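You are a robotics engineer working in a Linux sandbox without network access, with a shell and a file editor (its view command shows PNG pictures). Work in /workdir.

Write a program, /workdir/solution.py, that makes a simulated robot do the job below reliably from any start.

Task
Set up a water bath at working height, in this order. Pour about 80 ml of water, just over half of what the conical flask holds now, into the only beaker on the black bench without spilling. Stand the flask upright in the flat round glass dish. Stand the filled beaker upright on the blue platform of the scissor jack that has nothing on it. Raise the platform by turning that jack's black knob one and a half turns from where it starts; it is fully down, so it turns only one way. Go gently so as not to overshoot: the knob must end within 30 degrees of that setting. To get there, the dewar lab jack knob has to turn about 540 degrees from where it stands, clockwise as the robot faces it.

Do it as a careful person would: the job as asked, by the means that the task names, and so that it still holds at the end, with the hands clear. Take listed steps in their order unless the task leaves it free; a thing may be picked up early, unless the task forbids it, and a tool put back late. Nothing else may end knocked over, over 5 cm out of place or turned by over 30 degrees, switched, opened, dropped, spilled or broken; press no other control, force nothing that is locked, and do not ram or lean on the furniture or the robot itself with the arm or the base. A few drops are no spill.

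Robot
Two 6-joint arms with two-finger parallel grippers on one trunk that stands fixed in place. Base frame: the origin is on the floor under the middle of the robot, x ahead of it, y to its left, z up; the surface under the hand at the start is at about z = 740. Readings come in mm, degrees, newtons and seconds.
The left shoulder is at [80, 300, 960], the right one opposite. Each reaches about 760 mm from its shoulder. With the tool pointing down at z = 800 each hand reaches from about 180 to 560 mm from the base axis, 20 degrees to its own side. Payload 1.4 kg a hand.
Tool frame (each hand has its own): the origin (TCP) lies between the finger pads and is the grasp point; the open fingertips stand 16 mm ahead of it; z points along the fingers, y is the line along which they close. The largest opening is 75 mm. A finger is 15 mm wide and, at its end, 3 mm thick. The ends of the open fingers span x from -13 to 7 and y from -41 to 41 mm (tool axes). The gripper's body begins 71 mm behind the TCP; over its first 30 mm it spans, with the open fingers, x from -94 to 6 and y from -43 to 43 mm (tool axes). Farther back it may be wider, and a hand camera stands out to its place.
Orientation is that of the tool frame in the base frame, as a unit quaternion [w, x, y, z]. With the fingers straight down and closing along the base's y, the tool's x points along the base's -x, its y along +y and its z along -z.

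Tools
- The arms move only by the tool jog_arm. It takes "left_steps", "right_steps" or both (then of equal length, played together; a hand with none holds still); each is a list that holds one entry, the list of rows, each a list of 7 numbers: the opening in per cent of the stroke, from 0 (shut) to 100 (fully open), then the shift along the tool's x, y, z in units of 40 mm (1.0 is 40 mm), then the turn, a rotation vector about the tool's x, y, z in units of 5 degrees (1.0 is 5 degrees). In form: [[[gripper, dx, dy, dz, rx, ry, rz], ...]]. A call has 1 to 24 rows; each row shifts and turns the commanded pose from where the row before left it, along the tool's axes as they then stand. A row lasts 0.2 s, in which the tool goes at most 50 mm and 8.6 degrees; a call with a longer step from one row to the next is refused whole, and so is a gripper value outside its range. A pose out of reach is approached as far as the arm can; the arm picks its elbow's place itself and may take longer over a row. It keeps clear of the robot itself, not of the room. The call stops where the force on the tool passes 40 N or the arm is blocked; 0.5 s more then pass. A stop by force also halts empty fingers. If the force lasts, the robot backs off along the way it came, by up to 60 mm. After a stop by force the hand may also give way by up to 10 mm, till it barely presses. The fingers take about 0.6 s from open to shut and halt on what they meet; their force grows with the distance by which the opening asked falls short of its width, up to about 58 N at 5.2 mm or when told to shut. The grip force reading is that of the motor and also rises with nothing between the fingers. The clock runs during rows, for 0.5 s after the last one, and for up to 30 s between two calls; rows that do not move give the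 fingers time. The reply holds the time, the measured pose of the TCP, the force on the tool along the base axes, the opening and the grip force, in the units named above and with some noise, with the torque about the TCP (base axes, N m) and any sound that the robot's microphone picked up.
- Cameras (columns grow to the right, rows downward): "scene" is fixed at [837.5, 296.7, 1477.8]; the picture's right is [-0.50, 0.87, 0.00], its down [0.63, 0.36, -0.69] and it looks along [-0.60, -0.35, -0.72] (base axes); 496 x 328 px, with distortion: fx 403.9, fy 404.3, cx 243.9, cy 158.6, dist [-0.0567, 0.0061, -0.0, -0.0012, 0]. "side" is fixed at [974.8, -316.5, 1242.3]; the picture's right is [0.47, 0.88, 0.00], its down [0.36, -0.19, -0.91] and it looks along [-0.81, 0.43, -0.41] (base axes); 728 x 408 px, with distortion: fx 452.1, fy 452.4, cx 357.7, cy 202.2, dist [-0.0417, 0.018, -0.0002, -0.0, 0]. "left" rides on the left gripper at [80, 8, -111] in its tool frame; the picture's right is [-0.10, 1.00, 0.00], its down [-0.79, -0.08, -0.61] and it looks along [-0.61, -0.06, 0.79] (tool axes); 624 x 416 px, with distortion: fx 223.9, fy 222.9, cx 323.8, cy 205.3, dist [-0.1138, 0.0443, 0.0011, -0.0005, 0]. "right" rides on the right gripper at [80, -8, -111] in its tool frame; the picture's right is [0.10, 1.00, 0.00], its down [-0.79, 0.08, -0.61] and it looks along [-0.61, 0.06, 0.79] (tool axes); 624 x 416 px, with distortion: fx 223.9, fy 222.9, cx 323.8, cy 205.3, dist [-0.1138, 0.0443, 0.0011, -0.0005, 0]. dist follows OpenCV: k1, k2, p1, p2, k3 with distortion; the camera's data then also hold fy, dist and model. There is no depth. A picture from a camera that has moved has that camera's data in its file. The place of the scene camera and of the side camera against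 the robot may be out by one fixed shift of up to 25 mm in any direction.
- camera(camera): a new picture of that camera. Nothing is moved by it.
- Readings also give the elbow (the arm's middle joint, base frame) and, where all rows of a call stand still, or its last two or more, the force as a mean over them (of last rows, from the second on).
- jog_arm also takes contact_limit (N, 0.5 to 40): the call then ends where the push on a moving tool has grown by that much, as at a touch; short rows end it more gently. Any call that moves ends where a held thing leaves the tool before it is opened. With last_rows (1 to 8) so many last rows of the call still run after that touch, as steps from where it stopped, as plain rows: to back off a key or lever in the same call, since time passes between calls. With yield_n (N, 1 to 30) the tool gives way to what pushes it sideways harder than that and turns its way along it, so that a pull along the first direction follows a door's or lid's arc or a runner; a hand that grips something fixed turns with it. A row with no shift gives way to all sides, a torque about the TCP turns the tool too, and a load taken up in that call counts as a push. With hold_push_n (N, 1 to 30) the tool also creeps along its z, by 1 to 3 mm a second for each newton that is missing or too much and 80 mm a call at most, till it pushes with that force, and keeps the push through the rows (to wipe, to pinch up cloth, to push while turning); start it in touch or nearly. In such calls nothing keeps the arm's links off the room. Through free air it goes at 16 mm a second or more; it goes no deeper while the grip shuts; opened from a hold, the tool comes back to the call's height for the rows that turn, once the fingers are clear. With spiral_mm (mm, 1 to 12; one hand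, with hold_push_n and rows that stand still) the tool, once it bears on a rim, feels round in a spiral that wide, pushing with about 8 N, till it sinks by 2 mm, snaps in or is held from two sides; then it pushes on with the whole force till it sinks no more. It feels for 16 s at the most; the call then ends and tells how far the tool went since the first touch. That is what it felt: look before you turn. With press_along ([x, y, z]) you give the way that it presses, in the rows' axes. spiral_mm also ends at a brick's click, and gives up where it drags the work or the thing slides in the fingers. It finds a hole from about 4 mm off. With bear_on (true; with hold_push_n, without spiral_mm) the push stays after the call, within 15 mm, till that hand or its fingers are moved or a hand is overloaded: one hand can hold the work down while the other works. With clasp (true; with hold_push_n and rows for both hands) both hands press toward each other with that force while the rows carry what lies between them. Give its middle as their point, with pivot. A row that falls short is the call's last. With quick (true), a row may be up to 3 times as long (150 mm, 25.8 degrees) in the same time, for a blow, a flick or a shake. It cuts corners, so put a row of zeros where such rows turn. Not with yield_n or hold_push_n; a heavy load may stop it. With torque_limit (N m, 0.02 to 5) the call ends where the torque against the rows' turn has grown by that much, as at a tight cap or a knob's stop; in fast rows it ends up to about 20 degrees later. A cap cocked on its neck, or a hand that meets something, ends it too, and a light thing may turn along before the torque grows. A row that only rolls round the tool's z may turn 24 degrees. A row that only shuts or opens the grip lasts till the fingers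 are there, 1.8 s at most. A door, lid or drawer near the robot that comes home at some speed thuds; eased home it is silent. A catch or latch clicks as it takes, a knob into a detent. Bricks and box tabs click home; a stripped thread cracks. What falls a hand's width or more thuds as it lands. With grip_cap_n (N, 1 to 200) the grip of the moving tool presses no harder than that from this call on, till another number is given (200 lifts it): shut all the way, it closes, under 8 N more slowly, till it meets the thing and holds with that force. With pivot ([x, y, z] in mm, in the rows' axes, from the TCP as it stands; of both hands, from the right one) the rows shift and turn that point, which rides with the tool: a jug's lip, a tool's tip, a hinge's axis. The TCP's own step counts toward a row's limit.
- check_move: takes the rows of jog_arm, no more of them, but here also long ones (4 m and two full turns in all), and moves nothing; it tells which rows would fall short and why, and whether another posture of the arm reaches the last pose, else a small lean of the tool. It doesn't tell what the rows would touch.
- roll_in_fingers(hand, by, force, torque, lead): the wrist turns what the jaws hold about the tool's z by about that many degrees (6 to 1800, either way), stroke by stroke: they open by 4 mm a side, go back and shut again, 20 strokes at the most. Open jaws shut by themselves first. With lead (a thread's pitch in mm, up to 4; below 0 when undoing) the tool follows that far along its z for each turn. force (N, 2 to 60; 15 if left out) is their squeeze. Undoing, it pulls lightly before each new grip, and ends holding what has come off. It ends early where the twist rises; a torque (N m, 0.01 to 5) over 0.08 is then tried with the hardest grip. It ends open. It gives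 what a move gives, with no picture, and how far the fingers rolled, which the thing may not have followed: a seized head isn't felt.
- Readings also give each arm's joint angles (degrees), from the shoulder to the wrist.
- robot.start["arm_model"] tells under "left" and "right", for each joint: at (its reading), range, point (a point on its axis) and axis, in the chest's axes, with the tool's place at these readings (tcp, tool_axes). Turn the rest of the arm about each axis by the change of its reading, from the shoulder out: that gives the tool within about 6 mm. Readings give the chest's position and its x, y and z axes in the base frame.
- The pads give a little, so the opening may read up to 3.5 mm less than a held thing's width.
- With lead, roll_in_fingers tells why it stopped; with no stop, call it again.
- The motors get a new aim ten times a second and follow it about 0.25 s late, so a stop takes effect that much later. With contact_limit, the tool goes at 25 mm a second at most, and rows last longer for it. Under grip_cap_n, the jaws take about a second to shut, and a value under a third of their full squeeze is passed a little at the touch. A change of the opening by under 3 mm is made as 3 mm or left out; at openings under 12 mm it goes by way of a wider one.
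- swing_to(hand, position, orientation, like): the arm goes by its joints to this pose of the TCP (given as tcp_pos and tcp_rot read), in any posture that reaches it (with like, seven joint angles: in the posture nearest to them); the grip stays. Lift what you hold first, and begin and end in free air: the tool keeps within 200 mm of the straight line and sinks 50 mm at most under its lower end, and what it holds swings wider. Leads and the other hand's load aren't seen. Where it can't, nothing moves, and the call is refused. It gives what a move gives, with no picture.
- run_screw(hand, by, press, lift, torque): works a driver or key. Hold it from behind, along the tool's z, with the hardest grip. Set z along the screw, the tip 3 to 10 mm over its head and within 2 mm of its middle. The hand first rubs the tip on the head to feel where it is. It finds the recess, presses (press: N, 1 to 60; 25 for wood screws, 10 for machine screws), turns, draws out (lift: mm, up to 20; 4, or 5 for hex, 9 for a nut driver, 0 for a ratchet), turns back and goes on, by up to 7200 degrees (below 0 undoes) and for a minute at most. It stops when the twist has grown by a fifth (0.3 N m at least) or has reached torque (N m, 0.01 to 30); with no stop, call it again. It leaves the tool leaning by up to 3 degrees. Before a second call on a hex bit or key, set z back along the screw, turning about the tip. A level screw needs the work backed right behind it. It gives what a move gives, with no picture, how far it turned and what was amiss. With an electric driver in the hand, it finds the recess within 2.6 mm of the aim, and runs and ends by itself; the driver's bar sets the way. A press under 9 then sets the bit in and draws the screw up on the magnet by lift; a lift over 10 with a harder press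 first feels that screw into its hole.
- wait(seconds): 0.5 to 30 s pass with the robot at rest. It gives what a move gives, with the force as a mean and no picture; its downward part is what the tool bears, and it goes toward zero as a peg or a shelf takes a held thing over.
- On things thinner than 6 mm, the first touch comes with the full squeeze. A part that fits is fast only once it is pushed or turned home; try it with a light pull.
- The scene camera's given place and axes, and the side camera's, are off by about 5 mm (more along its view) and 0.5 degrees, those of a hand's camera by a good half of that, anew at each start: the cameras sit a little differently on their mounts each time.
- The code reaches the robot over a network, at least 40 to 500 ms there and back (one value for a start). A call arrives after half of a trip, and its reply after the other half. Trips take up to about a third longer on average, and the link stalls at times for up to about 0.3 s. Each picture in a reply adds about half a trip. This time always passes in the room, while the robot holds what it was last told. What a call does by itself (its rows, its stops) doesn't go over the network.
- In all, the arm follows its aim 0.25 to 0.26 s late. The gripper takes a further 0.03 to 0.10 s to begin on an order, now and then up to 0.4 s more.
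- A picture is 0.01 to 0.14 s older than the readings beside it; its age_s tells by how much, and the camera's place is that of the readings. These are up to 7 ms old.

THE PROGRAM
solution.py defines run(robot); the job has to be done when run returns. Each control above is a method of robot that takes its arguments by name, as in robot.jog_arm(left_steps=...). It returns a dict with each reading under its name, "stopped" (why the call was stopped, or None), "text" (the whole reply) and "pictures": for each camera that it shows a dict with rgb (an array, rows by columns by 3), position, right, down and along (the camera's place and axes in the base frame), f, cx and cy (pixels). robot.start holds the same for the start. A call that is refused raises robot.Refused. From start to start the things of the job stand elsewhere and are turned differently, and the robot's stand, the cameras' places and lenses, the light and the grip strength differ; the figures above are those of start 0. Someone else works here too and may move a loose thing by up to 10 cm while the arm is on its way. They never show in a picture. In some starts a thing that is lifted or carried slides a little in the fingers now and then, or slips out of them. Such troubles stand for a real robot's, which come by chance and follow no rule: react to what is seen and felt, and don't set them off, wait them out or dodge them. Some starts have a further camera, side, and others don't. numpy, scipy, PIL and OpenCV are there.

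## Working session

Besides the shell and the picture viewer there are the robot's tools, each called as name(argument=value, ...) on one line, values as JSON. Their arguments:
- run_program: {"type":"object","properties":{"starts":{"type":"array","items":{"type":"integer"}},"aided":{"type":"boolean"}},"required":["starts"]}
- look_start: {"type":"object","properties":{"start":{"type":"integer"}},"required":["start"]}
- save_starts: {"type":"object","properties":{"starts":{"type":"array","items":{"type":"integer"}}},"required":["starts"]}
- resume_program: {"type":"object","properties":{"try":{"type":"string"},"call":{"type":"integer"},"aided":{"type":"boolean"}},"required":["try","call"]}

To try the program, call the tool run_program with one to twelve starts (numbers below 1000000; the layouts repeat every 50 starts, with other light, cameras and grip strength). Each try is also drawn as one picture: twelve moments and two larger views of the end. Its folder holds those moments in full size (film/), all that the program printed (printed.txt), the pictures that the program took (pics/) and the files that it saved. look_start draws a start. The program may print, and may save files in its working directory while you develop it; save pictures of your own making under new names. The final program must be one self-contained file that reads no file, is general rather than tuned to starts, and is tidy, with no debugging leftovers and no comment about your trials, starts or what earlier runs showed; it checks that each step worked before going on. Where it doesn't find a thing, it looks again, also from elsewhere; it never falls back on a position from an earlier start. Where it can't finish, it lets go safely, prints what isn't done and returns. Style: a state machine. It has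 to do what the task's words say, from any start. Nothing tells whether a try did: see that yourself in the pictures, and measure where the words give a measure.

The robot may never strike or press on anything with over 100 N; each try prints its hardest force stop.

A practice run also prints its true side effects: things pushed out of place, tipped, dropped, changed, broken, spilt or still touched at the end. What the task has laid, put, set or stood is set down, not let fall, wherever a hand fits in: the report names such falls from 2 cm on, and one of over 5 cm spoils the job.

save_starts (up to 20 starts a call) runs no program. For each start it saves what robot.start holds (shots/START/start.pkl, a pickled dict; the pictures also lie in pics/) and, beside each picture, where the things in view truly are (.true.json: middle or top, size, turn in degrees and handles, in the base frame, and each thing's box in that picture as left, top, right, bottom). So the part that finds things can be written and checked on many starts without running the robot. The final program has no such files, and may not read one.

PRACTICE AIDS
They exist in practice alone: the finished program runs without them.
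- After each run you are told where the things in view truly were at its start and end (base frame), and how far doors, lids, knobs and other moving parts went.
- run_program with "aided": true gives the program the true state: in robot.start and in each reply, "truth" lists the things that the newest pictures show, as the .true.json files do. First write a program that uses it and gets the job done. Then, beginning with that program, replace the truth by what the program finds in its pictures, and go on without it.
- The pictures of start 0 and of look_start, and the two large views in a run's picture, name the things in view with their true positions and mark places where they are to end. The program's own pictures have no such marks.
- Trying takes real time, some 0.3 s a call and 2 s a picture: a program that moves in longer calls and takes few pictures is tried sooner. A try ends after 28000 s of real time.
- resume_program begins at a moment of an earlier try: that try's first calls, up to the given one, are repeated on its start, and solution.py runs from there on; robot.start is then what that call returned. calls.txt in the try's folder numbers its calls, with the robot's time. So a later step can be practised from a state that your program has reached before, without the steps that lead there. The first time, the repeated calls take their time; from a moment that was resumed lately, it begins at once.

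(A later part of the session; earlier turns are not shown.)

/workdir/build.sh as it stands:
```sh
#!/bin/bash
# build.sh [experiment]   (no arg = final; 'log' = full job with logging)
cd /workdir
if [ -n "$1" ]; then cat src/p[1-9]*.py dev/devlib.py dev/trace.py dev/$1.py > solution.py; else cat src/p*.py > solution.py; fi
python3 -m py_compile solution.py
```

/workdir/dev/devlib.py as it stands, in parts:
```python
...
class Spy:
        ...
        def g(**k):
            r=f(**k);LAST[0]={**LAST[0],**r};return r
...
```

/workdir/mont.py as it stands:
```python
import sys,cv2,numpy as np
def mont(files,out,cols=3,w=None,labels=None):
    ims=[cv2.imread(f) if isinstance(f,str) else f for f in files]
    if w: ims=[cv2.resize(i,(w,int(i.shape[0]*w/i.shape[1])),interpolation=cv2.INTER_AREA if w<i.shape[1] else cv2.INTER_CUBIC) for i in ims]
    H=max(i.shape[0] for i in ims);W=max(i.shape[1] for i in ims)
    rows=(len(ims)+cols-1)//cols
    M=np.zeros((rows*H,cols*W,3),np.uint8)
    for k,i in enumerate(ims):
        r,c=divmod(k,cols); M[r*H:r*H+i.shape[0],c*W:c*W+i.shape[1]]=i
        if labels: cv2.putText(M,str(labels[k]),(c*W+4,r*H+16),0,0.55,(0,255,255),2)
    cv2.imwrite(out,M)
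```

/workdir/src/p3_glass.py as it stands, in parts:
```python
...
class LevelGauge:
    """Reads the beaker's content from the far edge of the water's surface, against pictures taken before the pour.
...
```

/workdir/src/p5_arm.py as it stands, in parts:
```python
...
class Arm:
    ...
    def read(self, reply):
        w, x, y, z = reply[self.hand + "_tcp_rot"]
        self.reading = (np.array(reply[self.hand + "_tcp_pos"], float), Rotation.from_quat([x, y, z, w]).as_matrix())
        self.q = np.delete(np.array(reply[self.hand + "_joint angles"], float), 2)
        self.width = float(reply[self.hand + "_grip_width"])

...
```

```bash
cd /workdir && cat src/p8_hands.py dev/gcache.py dev/gv.py
```

```text
# ---------------------------------------------------------------- handling the glassware

GRIP_HEIGHT, GRIP_WIDTH = {FLASK: 117.0, BEAKER: 50.0}, {FLASK: 35.5, BEAKER: 69.0}
AZIMUTHS = sorted(range(-110, 111, 10), key=abs)
SIGHT_DIP = 32.0  # with flatter fingers the camera does not show the foot of a held thing
ON_RIM, IN_DISH = 14.0, 11.5  # the flask's foot is as wide as the dish, and sinks into it only this little
TO_THE_BEAD = 26.0  # a flask that slides through the fingers is caught by its bead


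def nominal_grasp(thing, dip):
    """The thing's pose in the tool's axes, with the fingers `dip` degrees below level; its own x is where they head."""
    return invert((GRIP_HEIGHT[thing] * UP, tool_axes(0, dip)))


def dip_of(grasp):
    return -np.arcsin(grasp[1][2, 2]) / DEG


def holding(place, az, grasp, axes=np.eye(3)):
    """The tool's pose when what it holds is at a place, upright unless `axes` lean, and the fingers head to `az`."""
    return compose((place, axes @ rot_z(az)), invert(grasp))


def backed_off(pose, distance):
    return moved(pose, -distance * pose[1][:, 2])


def sighting(grip, grasp, distance=75.0):
    """A pose short of a grip, with the fingers dipped so far that the camera shows the whole thing."""
    p, R = backed_off(grip, distance)
    return p, R @ rot_y(max(10.0, 43 - dip_of(grasp)))


class Hands(Rig):
    """Takes things and stands them down."""

    def plan_grip(self, hand, thing, place, grasp, axes=np.eye(3)):
        """From which azimuth the hand can take the thing at a place, or leave it there: (azimuth, margin)."""
        bearing = azimuth(place - arm_root(hand))
        there = [other for other, known in self.places.items() if other is thing or apart(known, place) < 25]

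        def poses_of(az):
            pose = holding(place, az, grasp, axes)
            return pose, backed_off(pose, 75), moved(pose, 30 * UP), sighting(pose, grasp), sighting(pose, grasp, 48)

        return self.best(hand, [bearing + a for a in AZIMUTHS], poses_of, self.room(hand, there, PARKED), plenty=20)

    def plan_transfer(self, thing, goals, hands, dips):
        """The first hand, dip and goal with room to take the thing from its place to there, else the roomiest."""
        best = (None, 2.0)
        for hand, dip in itertools.product(hands, dips):
            grasp = nominal_grasp(thing, dip)
            at_start = self.plan_grip(hand, thing, self.places[thing], grasp, self.axes_of(thing))[1]
            for goal in goals if at_start > best[1] else ():
                margin = min(at_start, self.plan_grip(hand, thing, goal, grasp)[1])
                if margin >= 12:
                    return hand, dip, goal
                if margin > best[1]:
                    best = ((hand, dip, goal), margin)
        if best[0] is None:
            raise Trouble("there is no room to move the %s" % thing.name)
        return best[0]

    def spare_places(self, hand, thing, grasp, near, needed):
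        """Free places on the bench where the hand can leave the thing with this margin, the nearest first."""
        spots = self.jack.to_base(plan_grid((-50, 0), 300, 20, BENCH).reshape(-1, 3))
        gaps = self.room(hand, [thing], PARKED).gaps(np.c_[spots + 20 * UP, np.full(len(spots), thing.radius)], False)
        spots = spots[(gaps > 30) & (self.jack.to_own(spots)[:, 0] > BENCH_EDGE + 50)]
        return (spot for spot in sorted(spots, key=lambda spot: apart(spot, near))
                if self.plan_grip(hand, thing, spot, grasp)[1] > needed)

    def close_in(self, hand, thing, grasp):
        """Brings the open fingers round a thing, looking as it goes. Returns the azimuth to which they head."""
        arm = self.arms[hand]
        for _ in range(5):
            known, axes = self.places[thing], self.axes_of(thing)
            az, margin = self.plan_grip(hand, thing, known, grasp, axes)
            if margin < 2:
                raise Trouble("the %s cannot be gripped where it stands" % thing.name)
            self.go(hand, sighting(holding(known, az, grasp, axes), grasp))
            place = self.spot(thing, arm.look())
            hidden = place is None
            place = self.places[thing] = self.locate(thing, hand) if hidden else place
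            if np.linalg.norm(place - known) > 7:
                continue
            if hidden:
                self.go(hand, sighting(holding(place, az, grasp, axes), grasp))
            arm.move(sighting(holding(place, az, grasp, axes), grasp, 48), 10)
            nearer, match = (place, 1.0) if hidden else thing.refine([arm.look()], place, axes)
            if match > 0.6 * thing.threshold and apart(nearer, place) < 4:
                self.places[thing] = (place + nearer) / 2
                grip = holding(self.places[thing], az, grasp, axes)
                arm.move(backed_off(grip, 35), 8)
                arm.settle()
                arm.move(grip, 7)
                arm.settle()
                return az
            arm.move(sighting(holding(place, az, grasp, axes), grasp), 10)
        raise Trouble("the %s does not stay in place" % thing.name)

    def take(self, hand, thing, dip, mass):
        """Grips a thing and lifts it clear."""
        arm, grasp = self.arms[hand], nominal_grasp(thing, dip)
        arm.grip(75)
        az = self.close_in(hand, thing, grasp)
        arm.grip(0)
        if abs(arm.width - GRIP_WIDTH[thing]) > 5:
            raise Trouble("the fingers missed the %s" % thing.name)
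        arm.thing, arm.taken_from, arm.held_width = thing, self.places.pop(thing), arm.width
        place, axes = compose(invert(arm.pose), (arm.taken_from, self.axes_of(thing) @ rot_z(az)))
        arm.grasp = (place * [1, 0, 1], rot_y(turn_of(axes @ grasp[1].T)[1]) @ grasp[1])
        self.leans.pop(thing, None)
        arm.target = arm.joints(arm.pose)
        arm.bear(mass)
        arm.move(holding(arm.taken_from + 28 * UP, az, arm.grasp), 8)
        self.check_grip(hand)

    def follow_load(self, hand):
        """Looks how the held thing lies in the fingers now. Returns the picture, and whether it has slid down."""
        arm = self.arms[hand]
        view = arm.look()
        if arm.width < arm.held_width - 7:
            raise Trouble("the %s has slipped out" % arm.thing.name)
        whole = dip_of(arm.grasp) > SIGHT_DIP
        shape, pivots = HELD_FLASK if arm.thing is FLASK else arm.thing, range(-12, 13, 2) if whole else (-3, 0, 3)
        kept, lower = (fit_in_hand(shape, view, arm.pose, arm.grasp, pivots, slides, (-1, 0, 1), 1.2)
                       for slides in (np.arange(-6, 8, 1.5), np.arange(-36, -11, 1.5)))
        slid = lower[0] > max(kept[0] + 0.07, 0.65 * shape.threshold)
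        if arm.thing is FLASK and arm.width > arm.held_width + 1.2:
            slid, arm.grasp = True, (arm.grasp[0] - TO_THE_BEAD * arm.grasp[1][:, 2], arm.grasp[1])
        elif slid:
            arm.grasp = lower[1]
        elif whole and arm.thing is FLASK:
            match, grasp = fit_in_hand(FLASK, view, arm.pose, arm.grasp, np.arange(-16, 16.1, 0.5), [0], np.arange(-3, 3.1, 0.5), 0.8)
            arm.grasp = grasp if match > FLASK.threshold else arm.grasp
        elif whole and kept[0] > shape.threshold and abs(dip_of(kept[1]) - dip_of(arm.grasp)) > 5:
            arm.grasp = kept[1]
        arm.held_width = arm.width
        return view, slid

    def follow_tipped_flask(self, hand, view):
        """Whether a picture shows that the tipped flask's weight has turned it about the pads; the grasp follows it."""
        arm, gain = self.arms[hand], 0.0
        for shape, blur in ((MOUTH, 0.8), (HELD_FLASK, 1.2)):
            kept, sunk = (fit_in_hand(shape, view, arm.pose, arm.grasp, pivots, np.arange(-6, 7), (-1, 0, 1), blur)
                          for pivots in (range(-9, 7, 3), range(-39, -14, 3)))
            gain += sunk[0] - kept[0]
        if gain > 0.36:
            arm.grasp = sunk[1]
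        return gain > 0.36

    def check_grip(self, hand):
        """Makes sure that the thing is still held as it was taken. Returns the picture."""
        view, slid = self.follow_load(hand)
        if slid:
            raise Trouble("the %s has slid in the fingers" % self.arms[hand].thing.name)
        return view

    def bring(self, hand, place, height):
        """Carries the held thing to hang upright over a place. Returns the azimuth to which the fingers head."""
        arm = self.arms[hand]
        az, margin = self.plan_grip(hand, arm.thing, place, arm.grasp)
        if margin < 0:
            raise Trouble("the %s cannot be set down there" % arm.thing.name)
        self.carry(hand, holding(place + height * UP, az, arm.grasp))
        return az

    def touch_down(self, hand, place, az):
        """Lowers the held thing toward a place in small steps. Returns the height at which it stops following, or None."""
        arm = self.arms[hand]
        arm.move(holding(place + 6 * UP, az, arm.grasp), 3)
        for _ in range(8):
            before = arm.load_pose[0][2]
            arm.lead(between(arm.aim, moved(arm.aim, -3 * UP), 1.6, 1))
            if before - arm.load_pose[0][2] < 1.2 and arm.pose[0][2] > arm.aim[0][2] + 2:
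                return arm.load_pose[0][2]
        return None

    def lower(self, hand, place):
        """Lowers the held thing upright onto a place. Returns whether it came all the way down."""
        arm = self.arms[hand]
        foot, axes = arm.load_pose
        if apart(foot, place) < 15 and foot[2] < place[2] + 12:
            az = azimuth(axes[:, 0])
        else:
            az = self.bring(hand, place, 28)
            self.follow_load(hand)
            arm.move(holding(place + 18 * UP, az, arm.grasp), 6)
            arm.settle(tolerance=2.5, tries=3)
        self.touch_down(hand, place, az)
        return arm.load_pose[0][2] < place[2] + 11

    def stand(self, hand, place):
        """Sets the held thing down at a place; if something is in the way there, at a spare place on the bench."""
        arm = self.arms[hand]
        if not self.lower(hand, place) and place[2] == BENCH:
            arm.move(moved(arm.aim, 35 * UP), 8)
            spare = (spot for spot in self.spare_places(hand, arm.thing, arm.grasp, place, 9) if apart(spot, place) > 110)
            place = next(spare, place)
            self.lower(hand, place)
        self.let_go(hand, place)

    def put_back(self, hand, suits=lambda place: True):
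        """Stands the held thing on the bench: where it came from, or else on the nearest spare place that suits."""
        arm = self.arms[hand]
        places = itertools.chain([arm.taken_from] if arm.taken_from[2] == BENCH else [],
                                 self.spare_places(hand, arm.thing, arm.grasp, arm.taken_from, 6))
        self.stand(hand, next(filter(suits, places), arm.taken_from))

    def let_go(self, hand, place):
        """Hands the weight over to the support, opens the fingers and draws them away."""
        arm = self.arms[hand]
        arm.relax()
        self.places[arm.thing], arm.thing = place, None
        arm.grip(75)
        arm.move(backed_off(arm.aim, 75), 8)

    def free_hand(self, hand):
        """After trouble: stands down what the hand still holds, or else opens it and draws it back."""
        arm = self.arms[hand]
        arm.rest()
        if arm.thing is not None and arm.width > arm.held_width - 7:
            arm.regain_step()
            return self.put_back(hand)
        if arm.thing is not None:
            self.places[arm.thing], arm.thing = self.landing(arm.load_pose[0]), None
            arm.bear(0.0)
        if arm.opening < 100 or self.room(hand).clearance(arm, arm.q, arm.width) < 5:
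            arm.grip(34 if self.at_the_knob(hand) else 75)
            arm.move(backed_off(arm.aim, 60), 8)
        arm.regain_step()

    def landing(self, point):
        """Where a thing comes to stand that leaves the fingers at this point."""
        if (abs(self.jack.to_own(point)[:2]) < PLATE_HALF + 15).all():
            return at_height(point, PLATE_TOP)
        return at_height(point, BENCH + IN_DISH * (DISH in self.places and apart(point, self.places[DISH]) < 20))

    def at_the_knob(self, hand):
        return np.linalg.norm(self.jack.to_own(self.arms[hand].pose[0]) - [KNOB_X, 0, KNOB_Z]) < 66
exec(open('/workdir/dev/load.py').read())
C=pickle.load(open('/workdir/dev/gauge.pkl','rb')) if os.path.exists('/workdir/dev/gauge.pkl') else {}
for d in sorted(sum([glob.glob('/workdir/runs/%s_start*'%r) for r in sys.argv[1:]],[])):
    n=os.path.basename(d)
    if n in C or not os.path.exists(d+'/log.pkl'): continue
    D=pickle.load(open(d+'/log.pkl','rb'));D['jack']=Jack(*D['jack']);D['start']=int(n.split('start')[1])
    V=[];
    for l in D['views']:
        if l['tag'].endswith('fill') and l['thing'] is None: V.append(l)
        elif V and 'fill' not in l['tag']: break
    if len(V)<5: continue
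    for l in V:
        v=View.__new__(View);v.__dict__.update(l['v']);l['v']=v;v.rgb=cv2.imdecode(v.rgb,1);v.free=np.unpackbits(v.free).reshape(v.rgb.shape[:2])>0
    P=tru_at(D,V[0])['beaker'];P[2]=BENCH
    place,m=BEAKER.search([l['v'] for l in V[:2]],plan_grid(P,12,2,BENCH).reshape(-1,3))
    g=LevelGauge([l['v'] for l in V[:2]],place,0)
    Q=[r for r in D['q'] if r['grasp'] is not None and 'fill' in r['tag']]
    rec=[]
    for l in V:
        q=[r for r in Q if r['t']<=l['t']][-1];t=[t['tilt'] for t in l['truth'] or [] if t['name']=='conical flask']
        rec.append(dict(wall=g.wall(l['v']).astype(np.float32),t=l['t'],true=t[0] if t else np.nan,tilt=np.arccos(compose(q['pose'],q['grasp'])[1][2,2])/DEG,cmd=np.arccos(compose(q['aim'],q['grasp'])[1][2,2])/DEG,ml=g.millilitres(l['v'])))
        l['v'].layers={}
    C[n]=dict(rec=rec,floor=g.floor,own=D['jack'].to_own(place),az=azimuth(place-V[0]['v'].p)-D['jack'].yaw);print(n,len(rec),round(m,2),round(rec[-1]['ml']),C[n]['own'].round(),round(C[n]['az']),flush=True)
    del D,V
pickle.dump(C,open('/workdir/dev/gauge.pkl','wb'))
exec(open('/workdir/dev/load.py').read())
D=logs(sys.argv[1]);V=[l for l in D['views'] if l['tag'].endswith('fill')]
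idx=eval(sys.argv[2]);P=tru_at(D,V[0])['beaker'];ims=[]
for i in idx:
    v=V[i]['v'];u=v.project(P+40*UP).astype(int);im=cv2.copyMakeBorder(bgr(v),100,100,100,100,0)
    ims.append(cv2.resize(im[u[1]+100-75:u[1]+100+65,u[0]+100-60:u[0]+100+60],None,fx=3,fy=3,interpolation=cv2.INTER_CUBIC))
top=np.hstack(ims);full=bgr(V[idx[-1]]['v'])
cv2.imwrite('/tmp/g.png',np.vstack([top,cv2.copyMakeBorder(full,0,0,0,top.shape[1]-full.shape[1],0)]))
```

```bash
cd /workdir && ./build.sh && cat dev/load.py && python3 - <<'E'
exec(open('/workdir/dev/load.py').read())
C=pickle.load(open('/workdir/dev/gauge.pkl','rb'))
for n,c in C.items():
    r=c['rec'];print(n,len(r),c['own'].round(),round(c['az']),c['floor'],'ml',round(r[-1]['ml']),'true',np.nanmax([x['true'] for x in r]),'tilt',round(max(x['tilt'] for x in r),1),'med',round(float(np.median(r[0]['wall'])),1), 'p90/p10',np.percentile(r[0]['wall'][30:130],[10,90]).round())
E
```

```text
import sys,pickle,json,glob,os,time
sys.path.insert(0,'/workdir')
from mont import mont
for f in sorted(glob.glob('/workdir/src/p*.py')): exec(compile(open(f).read(),f,'exec'))
np.set_printoptions(precision=2,suppress=True,linewidth=170)
def start_truth(s):
    T={}
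    for f in glob.glob(f'/workdir/shots/{s%50}/pics/*.true.json'):
        for t in json.load(open(f))['things']: T.setdefault(t['name'],t)
    return T
def bgr(v,g=.7): return (255*(v.rgb[:,:,::-1]/255.)**g).astype(np.uint8)
def logs(run):
    if isinstance(run,int): run=os.path.basename(glob.glob(f'/workdir/runs/{run:03d}_*')[0])
    D=pickle.load(open(f'/workdir/runs/{run}/log.pkl','rb'))
    L=D if isinstance(D,list) else D['views']
    for l in L:
        v=View.__new__(View);v.__dict__.update(l['v']);l['v']=v
        if v.rgb.ndim<3: v.rgb=cv2.imdecode(v.rgb,1);v.free=np.unpackbits(v.free).reshape(v.rgb.shape[:2])>0
    if isinstance(D,list): return L
    D['jack']=Jack(*D['jack']);D['start']=int(run.split('start')[1]);return D
def tru(s,jack):
    T=start_truth(s);J=T['dewar lab jack top'];tj=Jack(J['top'][0],J['top'][1],J['yaw']+90)
    return {k:at_height(jack.to_base(tj.to_own(np.array(T[n]['centre'])+(2*heading(T[n]['yaw']) if k=='beaker' else 0))),BENCH) for k,n in (('flask','conical flask'),('beaker','lab beaker'),('dish','petri dish'))}
def rect(v,o,ex,ey,xr,yr,sc,g=.7):
    X,Y=np.meshgrid(np.arange(*xr,1/sc),np.arange(yr[1],yr[0],-1/sc));uv=v.project(o+X[...,None]*ex+Y[...,None]*ey).astype(np.float32)
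    im=cv2.remap(bgr(v,g),uv[...,0],uv[...,1],cv2.INTER_CUBIC)
    for x in range(int(np.ceil(xr[0]/10))*10,int(xr[1]),10): cv2.line(im,(int((x-xr[0])*sc),0),(int((x-xr[0])*sc),12),(0,255,0));cv2.putText(im,str(x),(int((x-xr[0])*sc)-8,24),0,.35,(0,255,0))
    for y in range(int(np.ceil(yr[0]/10))*10,int(yr[1]),10): cv2.line(im,(0,int((yr[1]-y)*sc)),(12,int((yr[1]-y)*sc)),(0,255,0));cv2.putText(im,str(y),(14,int((yr[1]-y)*sc)+4),0,.35,(0,255,0))
    return im
GL={'flask':FLASK,'beaker':BEAKER,'dish':DISH}
def tru_at(D,l):
    T=start_truth(D['start']);J=T['dewar lab jack top'];tj=Jack(J['top'][0],J['top'][1],J['yaw']+90);o=tru(D['start'],D['jack'])
    for r in D['q']:
        if r['t']>l['t']: break
        for t in r['truth'] or []:
            for k,n in (('flask','conical flask'),('beaker','lab beaker'),('dish','petri dish')):
                if t['name']==n: o[k]=D['jack'].to_base(tj.to_own(np.array(t['centre'])+(2*heading(t['yaw']) if k=='beaker' else 0)))-UP*{'flask':72.4,'beaker':47.4,'dish':7}[k]
    return o
def draw(v,g,p,axes=np.eye(3),im=None,col=(0,255,0),sc=1):
    im=cv2.resize(bgr(v),None,fx=sc,fy=sc,interpolation=cv2.INTER_CUBIC) if im is None else im
    P,_=g.outline(((v.p-p)@axes)[None])
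    for u in v.project(P[0]@axes.T+p): cv2.circle(im,tuple(((u+.5)*sc).astype(int).tolist()),1 if sc>1 else 0,col,-1)
    return im
032_start108 25 [-164.  220.  740.] -74 3.5 ml 81 true 90 tilt 89.8 med 66.3 p90/p10 [54. 76.]
032_start115 25 [-171.  -96.  740.] -39 3.25 ml 80 true 89 tilt 89.4 med 73.1 p90/p10 [61. 75.]
032_start127 34 [-166. -101.  740.] 14 3.5 ml 78 true 90 tilt 97.4 med 56.7 p90/p10 [43. 76.]
032_start137 34 [-95. 194. 740.] -101 3.25 ml 83 true 90 tilt 94.0 med 83.9 p90/p10 [70. 88.]
033_start110 25 [-180.  231.  740.] -74 3.25 ml 83 true 90 tilt 92.0 med 90.6 p90/p10 [ 70. 100.]
033_start111 29 [-73. 224. 740.] -74 3.25 ml 78 true 89 tilt 89.0 med 64.6 p90/p10 [60. 77.]
033_start112 21 [-107.  226.  740.] -87 3.0 ml 78 true 89 tilt 91.8 med 84.9 p90/p10 [69. 95.]
033_start127 33 [-169. -103.  740.] 15 3.75 ml 78 true 89 tilt 98.0 med 58.6 p90/p10 [45. 76.]
034_start113 27 [-147.  160.  740.] -74 3.5 ml 81 true 90 tilt 92.6 med 77.5 p90/p10 [64. 88.]
034_start114 25 [-132.  197.  740.] -91 2.75 ml 81 true 90 tilt 90.7 med 86.5 p90/p10 [77. 92.]
034_start116 24 [-110.  200.  740.] -94 2.5 ml 82 true 90 tilt 94.5 med 87.7 p90/p10 [71. 92.]
034_start117 29 [-186.  120.  740.] -108 3.25 ml 85 true 90 tilt 95.7 med 81.9 p90/p10 [64. 82.]
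035_start118 23 [-190.  243.  740.] -78 3.0 ml 80 true 89 tilt 93.5 med 87.0 p90/p10 [72. 92.]
035_start119 14 [-166.  103.  740.] -30 4.0 ml 100 true 70 tilt 86.1 med 78.2 p90/p10 [ 61. 138.]
035_start120 26 [-124.  201.  740.] -59 3.5 ml 78 true 89 tilt 91.1 med 56.9 p90/p10 [49. 62.]
035_start121 28 [-167.  140.  740.] -111 4.25 ml 80 true 90 tilt 98.0 med 75.0 p90/p10 [63. 79.]
035_start122 19 [-119.  213.  740.] -94 4.0 ml 76 true 89 tilt 91.0 med 92.0 p90/p10 [ 79. 117.]
035_start123 29 [-68. 175. 740.] -78 3.25 ml 78 true 89 tilt 93.8 med 69.0 p90/p10 [56. 78.]
036_start116 26 [-94. 220. 740.] -76 3.0 ml 79 true 90 tilt 91.3 med 69.2 p90/p10 [56. 85.]
036_start119 22 [-164.  235.  740.] -31 5.25 ml 78 true 89 tilt 90.6 med 73.4 p90/p10 [64. 77.]
036_start121 25 [-167.  141.  740.] -111 3.75 ml 81 true 90 tilt 90.7 med 80.5 p90/p10 [67. 85.]
036_start127 23 [-195.  184.  740.] -29 4.0 ml 76 true 89 tilt 88.7 med 51.5 p90/p10 [45. 54.]
037_start110 23 [-179.  231.  740.] -74 3.75 ml 78 true 89 tilt 89.2 med 80.8 p90/p10 [64. 90.]
037_start111 27 [-73. 224. 740.] -73 3.25 ml 74 true 89 tilt 91.3 med 65.0 p90/p10 [60. 78.]
037_start114 10 [-206.  166.  740.] -99 3.0 ml 27 true 83 tilt 84.6 med 89.8 p90/p10 [74. 90.]
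037_start118 10 [-188.  244.  740.] -77 3.25 ml 35 true 85 tilt 83.9 med 86.8 p90/p10 [70. 90.]
038_start110 24 [-179.  231.  740.] -73 3.75 ml 83 true 90 tilt 90.8 med 84.6 p90/p10 [68. 95.]
038_start111 32 [-72. 224. 740.] -73 3.0 ml 78 true 89 tilt 90.7 med 66.0 p90/p10 [60. 78.]
038_start114 10 [-206.  167.  740.] -99 3.25 ml 32 true 84 tilt 84.8 med 82.7 p90/p10 [67. 83.]
038_start118 10 [-188.  243.  740.] -77 4.25 ml 32 true 84 tilt 83.7 med 85.3 p90/p10 [70. 90.]
039_start119 25 [-167.  178.  740.] -37 4.25 ml 76 true 89 tilt 92.1 med 65.0 p90/p10 [58. 71.]
039_start124 30 [-163.   83.  740.] -92 3.0 ml 82 true 91 tilt 94.2 med 86.8 p90/p10 [ 75. 106.]
039_start125 27 [-191.  139.  740.] -113 4.0 ml 83 true 90 tilt 91.1 med 65.9 p90/p10 [51. 65.]
039_start126 26 [-104.  212.  740.] -80 4.0 ml 78 true 89 tilt 94.1 med 71.9 p90/p10 [58. 81.]
039_start128 28 [-148.  258.  740.] -82 2.75 ml 79 true 90 tilt 91.8 med 95.4 p90/p10 [ 78. 103.]
039_start129 28 [-189.  158.  740.] -87 2.75 ml 90 true 90 tilt 90.9 med 74.8 p90/p10 [67. 76.]
040_start130 23 [-145.  143.  740.] -99 2.75 ml 84 true 90 tilt 91.4 med 78.7 p90/p10 [65. 83.]
040_start132 30 [ -6. 200. 740.] -72 4.25 ml 82 true 90 tilt 90.4 med 53.4 p90/p10 [48. 69.]
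040_start133 24 [-21. 175. 740.] -76 3.5 ml 77 true 89 tilt 90.3 med 60.6 p90/p10 [50. 63.]
040_start134 24 [-183.  155.  740.] -92 3.25 ml 80 true 89 tilt 90.6 med 82.9 p90/p10 [75. 84.]
040_start135 25 [-47. 238. 740.] -83 3.75 ml 78 true 89 tilt 90.4 med 90.5 p90/p10 [ 83. 118.]
040_start136 21 [-142.  227.  740.] -88 1.75 ml 84 true 90 tilt 89.0 med 120.2 p90/p10 [115. 169.]
041_start138 28 [-109.  256.  740.] -82 3.0 ml 81 true 89 tilt 92.2 med 86.7 p90/p10 [74. 95.]
041_start139 25 [-154.  135.  740.] -115 3.25 ml 80 true 90 tilt 92.2 med 70.2 p90/p10 [62. 97.]
041_start140 76 [-202.  162.  740.] -117 3.5 ml 67 true 103 tilt 105.5 med 82.1 p90/p10 [ 64. 141.]
041_start141 22 [-120.  246.  740.] -69 3.75 ml 76 true 89 tilt 87.9 med 69.4 p90/p10 [63. 81.]
041_start142 24 [-151.  202.  740.] -68 3.75 ml 78 true 89 tilt 90.7 med 88.7 p90/p10 [74. 96.]
041_start143 25 [-102.  256.  740.] -67 3.5 ml 81 true 90 tilt 89.6 med 70.4 p90/p10 [65. 80.]
```

```bash
cd /workdir && cat > dev/gw.py <<'E'
exec(open('/workdir/dev/load.py').read())
C=pickle.load(open('/workdir/dev/gauge.pkl','rb'))
rows=[]
for n in sys.argv[1:]:
    r=C[n]['rec'];b=(r[0]['wall']+r[1]['wall'])/2
    idx=np.unique(np.linspace(2,min(len(r)-1,30),9).astype(int))
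    ims=[np.clip(b*1.5,0,255)]
    for i in idx:
        w=r[i]['wall'];e=np.percentile((w/b)[LevelGauge.HEIGHTS>42],40)
        ims.append(np.clip(128+(w/e/b-1)*250,0,255))
    ims=[cv2.cvtColor(cv2.resize(im[::-1].astype(np.uint8),(135,260),interpolation=cv2.INTER_NEAREST),cv2.COLOR_GRAY2BGR) for im in ims]
    for im,i in zip(ims[1:],idx):
        cv2.putText(im,'%d %.0f %s'%(i,r[i]['ml'],r[i]['true']),(3,12),0,.4,(0,255,0))
    cv2.putText(ims[0],n,(3,12),0,.4,(0,255,0))
    row=np.hstack(ims);rows.append(cv2.copyMakeBorder(row,0,4,0,1350-row.shape[1],0))
cv2.imwrite('/tmp/g.png',np.vstack(rows))
E
python3 dev/gw.py 041_start140 040_start136 039_start129 041_start139
```

```text
(no output)
```

View /tmp/g.png

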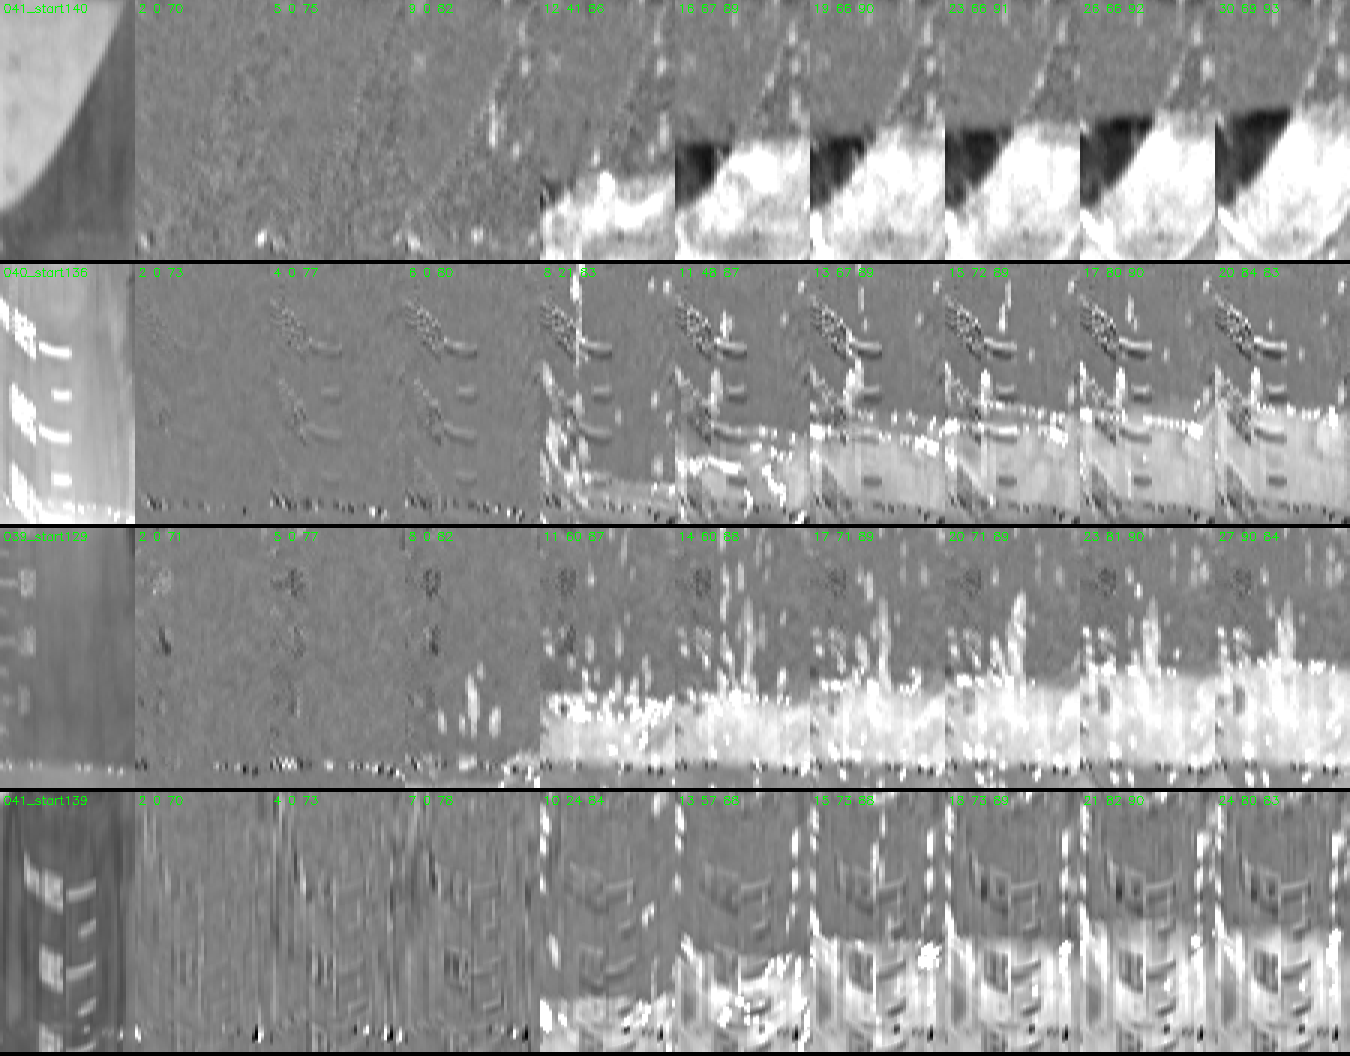

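```bash
cd /workdir && cat > dev/gt.py <<'E'
exec(open('/workdir/dev/load.py').read())
C=pickle.load(open('/workdir/dev/gauge.pkl','rb'))
H=LevelGauge.HEIGHTS;K=LevelGauge.ML_PER_MM
def level(lighter,before,floor,thr):
    above=H>floor+1.5
    plateau=lighter[above&(H<42)].max(initial=0)
    if plateau<thr: return 0.
    wet=np.minimum(lighter/plateau,.8)-.4
    return K*(H[above][np.cumsum(wet[above]).argmax()]-floor)
def old(w,b,f):
    e=np.percentile((w/b)[H>42],40)
    return level(ndimage.gaussian_filter1d(np.percentile(w/e-b,40,axis=1),2),b,f,.13*np.median(b))
def flip(k=1.5,pc=40):
    def g(w,b,f):
        e=np.percentile((w/b)[H>42],40)
        bench=np.percentile(b[(H>8)&(H<40)],25)
        ch=(w/e-b)*np.where(b>k*bench,-1,1)
        return level(ndimage.gaussian_filter1d(np.percentile(ch,pc,axis=1),2),b,f,.13*bench)
    return g
def absd(pc=40,thr=.13):
    def g(w,b,f):
        e=np.median((w/b)[H>42])
        ch=abs(ndimage.gaussian_filter(w/e-b,(2,1)))
        l=np.percentile(ch,pc,axis=1);l=l-np.median(l[H>42])
        return level(l,b,f,thr*np.percentile(b,30))
    return g
def masked(k=1.35,pc=40):
    def g(w,b,f):
        e=np.percentile((w/b)[H>42],40)
        bench=np.percentile(b[(H>8)&(H<40)],25)
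        ch=np.where(b>k*bench,np.nan,w/e-b)
        l=np.nan_to_num(np.nanpercentile(ch,pc,axis=1))
        return level(ndimage.gaussian_filter1d(l,2),b,f,.13*bench)
    return g
import warnings;warnings.simplefilter('ignore')
M=dict(old=old,flip=flip(),abs40=absd(),abs30=absd(30),abs25=absd(25,.11),mask=masked())
if __name__=='__main__':
  res={m:[] for m in M};dry={m:0 for m in M}
  for n,c in C.items():
    if n=='035_start119': continue
    r=c['rec'];b=(r[0]['wall']+r[1]['wall'])/2
    if n=='041_start140': r=r[:24]
    true=np.fmax.accumulate([x['true'] for x in r])
    out={m:np.array([g(x['wall'],b,c['floor']) for x in r[2:]]) for m,g in M.items()}
    for m in M:
        dry[m]+=int((out[m][true[2:]<79]>0).sum())
        if true[-1]>=88: res[m].append(np.median(out[m][-3:])-(81+10*(true[-1]-90)))
    print(n,'%3d'%(81+10*(true[-1]-90)),' '.join('%s %3.0f'%(m,np.median(out[m][-3:])) for m in M), ' maxdiff vs old', ' '.join('%3.0f'%abs(out[m]-out['old'])[out['old']>40].max(initial=0) for m in M))
  for m in M: print(m,np.mean(res[m]).round(1),np.std(res[m]).round(1),np.abs(res[m]).max().round(1),'dry false',dry[m])
E
python3 dev/gt.py
```

```text
032_start108  81 old  81 flip  81 abs40  81 abs30  80 abs25  79 mask  81  maxdiff vs old   0   0   3  11  12   0
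032_start115  71 old  80 flip  80 abs40  78 abs30  78 abs25  78 mask  80  maxdiff vs old   0   0   4   9  10   0
032_start127  81 old  78 flip  78 abs40  76 abs30  76 abs25  76 mask  78  maxdiff vs old   0   1   8  10  11   2
032_start137  81 old  83 flip  83 abs40  83 abs30  82 abs25  82 mask  83  maxdiff vs old   0   0  10   8   6   0
033_start110  81 old  83 flip  83 abs40  83 abs30  83 abs25  83 mask  83  maxdiff vs old   0   3   3   7  10   5
033_start111  71 old  78 flip  78 abs40  78 abs30  78 abs25  78 mask  78  maxdiff vs old   0   1   2   3   4   1
033_start112  71 old  78 flip  78 abs40  77 abs30  77 abs25  78 mask  77  maxdiff vs old   0   0   5   3   3   2
033_start127  71 old  78 flip  78 abs40  76 abs30  75 abs25  74 mask  77  maxdiff vs old   0   1   5   6   5   1
034_start113  81 old  81 flip  81 abs40  81 abs30  81 abs25  81 mask  81  maxdiff vs old   0   0   2   3   3   0
034_start114  81 old  82 flip  82 abs40  82 abs30  81 abs25  81 mask  82  maxdiff vs old   0   0   2   2   2   1
034_start116  81 old  82 flip  82 abs40  83 abs30  82 abs25  82 mask  82  maxdiff vs old   0   2  13   3   3   1
034_start117  81 old  85 flip  85 abs40  84 abs30  84 abs25  84 mask  85  maxdiff vs old   0   0   3   3   3   0
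035_start118  71 old  80 flip  80 abs40  80 abs30  79 abs25  78 mask  80  maxdiff vs old   0   0   1   3   9   1
035_start120  71 old  78 flip  78 abs40  77 abs30  78 abs25  78 mask  78  maxdiff vs old   0   0  10  11  11   3
035_start121  81 old  80 flip  80 abs40  79 abs30  79 abs25  79 mask  80  maxdiff vs old   0   1   1   2   3   1
035_start122  71 old  76 flip  75 abs40  76 abs30  75 abs25  75 mask  75  maxdiff vs old   0  11  11  12  13   2
035_start123  71 old  78 flip  78 abs40  78 abs30  78 abs25  78 mask  78  maxdiff vs old   0   0   2   2   2   1
036_start116  81 old  79 flip  79 abs40  78 abs30  78 abs25  78 mask  80  maxdiff vs old   0   3  10  11  12   4
036_start119  71 old  78 flip  78 abs40  78 abs30  78 abs25  78 mask  78  maxdiff vs old   0   0   2   3   3   0
036_start121  81 old  81 flip  81 abs40  81 abs30  80 abs25  80 mask  81  maxdiff vs old   0   1   3   3   4   1
036_start127  71 old  77 flip  77 abs40  76 abs30  75 abs25  75 mask  77  maxdiff vs old   0   0   9   7   8   0
037_start110  71 old  78 flip  78 abs40  78 abs30  78 abs25  78 mask  78  maxdiff vs old   0   0   3   4  10   1
037_start111  71 old  75 flip  75 abs40  75 abs30  74 abs25  74 mask  74  maxdiff vs old   0   0   2   3   3   1
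037_start114  11 old   0 flip   0 abs40   0 abs30   0 abs25   0 mask   0  maxdiff vs old   0   0   0   0   0   0
037_start118  31 old  22 flip  22 abs40  21 abs30  21 abs25  21 mask  22  maxdiff vs old   0   0   0   0   0   0
038_start110  81 old  83 flip  83 abs40  82 abs30  82 abs25  82 mask  83  maxdiff vs old   0   0   4   2   2   1
038_start111  71 old  78 flip  78 abs40  78 abs30  78 abs25  78 mask  78  maxdiff vs old   0   0   1   2   3   1
038_start114  21 old   0 flip   0 abs40   0 abs30   0 abs25   0 mask   0  maxdiff vs old   0   0   0   0   0   0
038_start118  21 old  23 flip  23 abs40  24 abs30  21 abs25  21 mask  23  maxdiff vs old   0   0   0   0   0   0
039_start119  71 old  76 flip  76 abs40  76 abs30  76 abs25  76 mask  76  maxdiff vs old   0   0   1   2   2   0
039_start124  91 old  82 flip  81 abs40  81 abs30  80 abs25  80 mask  82  maxdiff vs old   0   2   2  12  15   2
039_start125  81 old  83 flip  84 abs40  83 abs30  82 abs25  82 mask  83  maxdiff vs old   0   1   2   3   3   1
039_start126  71 old  78 flip  78 abs40  78 abs30  78 abs25  78 mask  78  maxdiff vs old   0   4   3  11  12   1
039_start128  81 old  79 flip  79 abs40  78 abs30  78 abs25  78 mask  79  maxdiff vs old   0   0   2  23  24   1
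039_start129  81 old  90 flip  90 abs40  90 abs30  88 abs25  87 mask  90  maxdiff vs old   0   0   3   3   6   0
040_start130  81 old  84 flip  84 abs40  84 abs30  84 abs25  84 mask  84  maxdiff vs old   0   0   2  13  14   0
040_start132  81 old  82 flip  82 abs40  81 abs30  81 abs25  81 mask  82  maxdiff vs old   0   0   2   1   2   1
040_start133  71 old  78 flip  78 abs40  77 abs30  77 abs25  77 mask  78  maxdiff vs old   0   0   1   2   2   0
040_start134  71 old  79 flip  79 abs40  79 abs30  78 abs25  78 mask  79  maxdiff vs old   0   0   2   3   4   0
040_start135  71 old  78 flip  78 abs40  78 abs30  77 abs25  77 mask  78  maxdiff vs old   0  10   9  13  13  13
040_start136  81 old  84 flip  84 abs40  84 abs30  84 abs25  84 mask  84  maxdiff vs old   0   3   5   3   3   3
041_start138  71 old  81 flip  81 abs40  81 abs30  80 abs25  79 mask  81  maxdiff vs old   0   0   3  10  21   1
041_start139  81 old  80 flip  80 abs40  79 abs30  78 abs25  78 mask  80  maxdiff vs old   0   2   1   3  14   5
041_start140  91 old  65 flip  91 abs40  91 abs30  90 abs25  90 mask  91  maxdiff vs old   0  28  27  27  27  27
041_start141  71 old  76 flip  76 abs40  75 abs30  75 abs25  75 mask  76  maxdiff vs old   0   0   3   4   8   2
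041_start142  71 old  78 flip  78 abs40  78 abs30  77 abs25  76 mask  78  maxdiff vs old   0   1   5  10  11   1
041_start143  81 old  81 flip  81 abs40  80 abs30  80 abs25  80 mask  81  maxdiff vs old   0   0   3   3   3   0
old 3.0 6.0 25.7 dry false 0
flip 3.6 4.1 10.0 dry false 0
abs40 3.2 4.2 10.0 dry false 0
abs30 2.7 4.1 10.9 dry false 0
abs25 2.6 4.1 10.9 dry false 0
mask 3.5 4.0 10.0 dry false 0
```

```bash
cd /workdir && python3 dev/gv.py 041_start140 '[0,12,19,30]'
```

```text
(no output)
```

View /tmp/g.png

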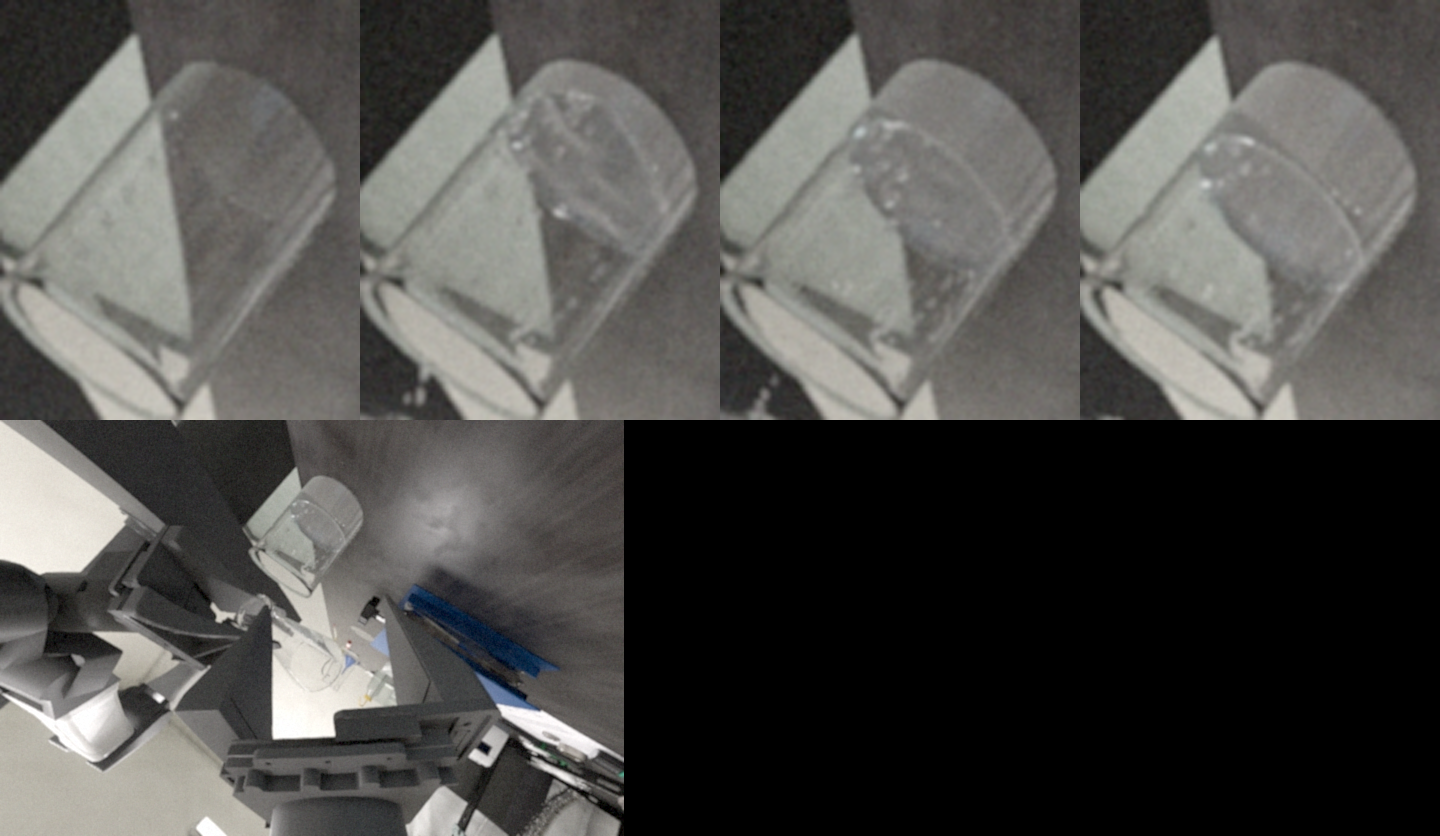

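```bash
cd /workdir && cat > dev/gt2.py <<'E'
__name__='x'
exec(open('/workdir/dev/gt.py').read())
g=absd()
for n,c in C.items():
    if n<'036' : continue
    r=c['rec'];b=(r[0]['wall']+r[1]['wall'])/2
    if n=='041_start140': r=r[:24]
    seq={}
    for x in r[2:]:
        seq.setdefault(round(x['cmd'],1),[]).append(g(x['wall'],b,c['floor']))
    print(n,' '.join('%.1f:%.0f'%(t,np.median(v)) for t,v in seq.items() if np.median(v)>0))
E
python3 dev/gt2.py
```

```text
036_start116 86.2:20 87.5:37 88.8:46 90.0:67 90.5:63 91.1:71 91.5:72 91.9:77 84.9:78
036_start119 84.4:18 85.7:33 87.0:43 88.3:55 89.3:63 90.0:70 90.4:82 83.4:78
036_start121 84.4:17 85.7:33 87.0:45 88.3:58 89.2:63 89.9:70 90.3:74 90.7:77 83.7:81
036_start127 82.6:23 83.9:30 85.2:42 86.5:47 87.6:66 88.0:70 88.4:70 88.8:78 81.8:76
037_start110 82.6:16 83.9:23 85.2:23 86.5:37 87.8:56 88.7:78 81.7:72 89.1:78 82.1:78
037_start111 86.2:26 87.5:40 88.8:50 89.9:67 90.4:68 90.8:76 83.8:71 91.2:79 84.2:75
037_start114 84.4:27
037_start118 82.6:21 83.9:36
038_start110 84.4:19 85.7:27 87.0:36 88.3:49 89.4:64 90.0:71 90.4:76 90.8:79 83.8:82
038_start111 84.4:20 85.7:24 87.0:44 88.3:52 89.4:64 90.1:74 90.5:70 90.9:79 83.9:73 91.3:73 91.7:84 84.7:78
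038_start114 84.4:32
038_start118 80.8:11 82.1:24 83.4:32
039_start119 86.2:18 87.5:29 88.8:43 90.1:54 91.1:71 91.5:76 91.9:71 92.3:79 85.3:76
039_start124 86.2:12 87.5:81 88.8:34 90.1:38 91.4:64 92.0:64 92.6:68 93.1:64 93.7:76 94.1:75 94.5:78
039_start125 84.4:23 85.7:37 87.0:47 88.3:54 89.3:66 89.9:69 90.3:74 90.7:76 91.1:81 84.1:83
039_start126 88.0:13 89.3:24 90.6:36 91.9:51 93.0:66 93.6:74 94.0:71 94.4:76 87.4:78
039_start128 84.4:17 85.7:31 87.0:26 88.3:39 89.6:54 90.6:77 83.6:75 91.0:75 91.4:73 91.8:78 84.8:78
039_start129 84.4:22 85.7:51 87.0:54 88.0:61 88.8:68 89.2:73 89.6:73 90.0:76 90.4:84 83.4:90
040_start130 84.4:19 85.7:28 87.0:42 88.3:32 89.6:58 90.5:64 91.1:71 91.5:86 84.5:84
040_start132 84.4:25 85.7:37 87.0:50 88.2:63 88.9:71 89.3:73 89.7:77 90.1:81 83.1:73 90.5:89 83.5:81
040_start133 84.4:19 85.7:34 87.0:39 88.3:54 89.3:70 89.7:71 90.1:70 90.5:80 83.5:77
040_start134 84.4:22 85.7:35 87.0:42 88.3:46 89.6:71 90.0:74 90.4:76 90.8:76 83.8:79
040_start135 84.4:12 85.7:24 87.0:33 88.3:46 89.3:60 89.8:74 82.8:72 90.2:72 83.2:78
040_start136 82.6:29 83.9:34 85.2:38 86.5:47 87.7:67 88.2:72 88.6:80 81.6:84
041_start138 85.7:20 87.0:30 88.3:44 89.6:45 90.9:74 91.3:81 84.3:76 91.7:76 92.1:79 85.1:81
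041_start139 86.2:23 87.5:35 88.8:39 90.1:57 91.0:73 91.4:73 91.8:72 92.2:81 85.2:79
041_start140 86.2:22 87.5:33 88.8:44 90.1:58 91.0:69 91.7:79 92.1:86 92.7:89 93.3:91
041_start141 80.8:75 82.6:22 83.9:33 85.2:53 86.2:62 87.0:72 87.4:70 87.8:76
041_start142 84.4:17 85.7:35 87.0:38 88.3:53 89.3:66 89.8:63 90.4:73 90.8:79 83.8:78
041_start143 82.6:16 83.9:33 85.2:37 86.5:55 87.5:53 88.5:75 88.9:72 89.3:75 89.7:82 82.7:80
```

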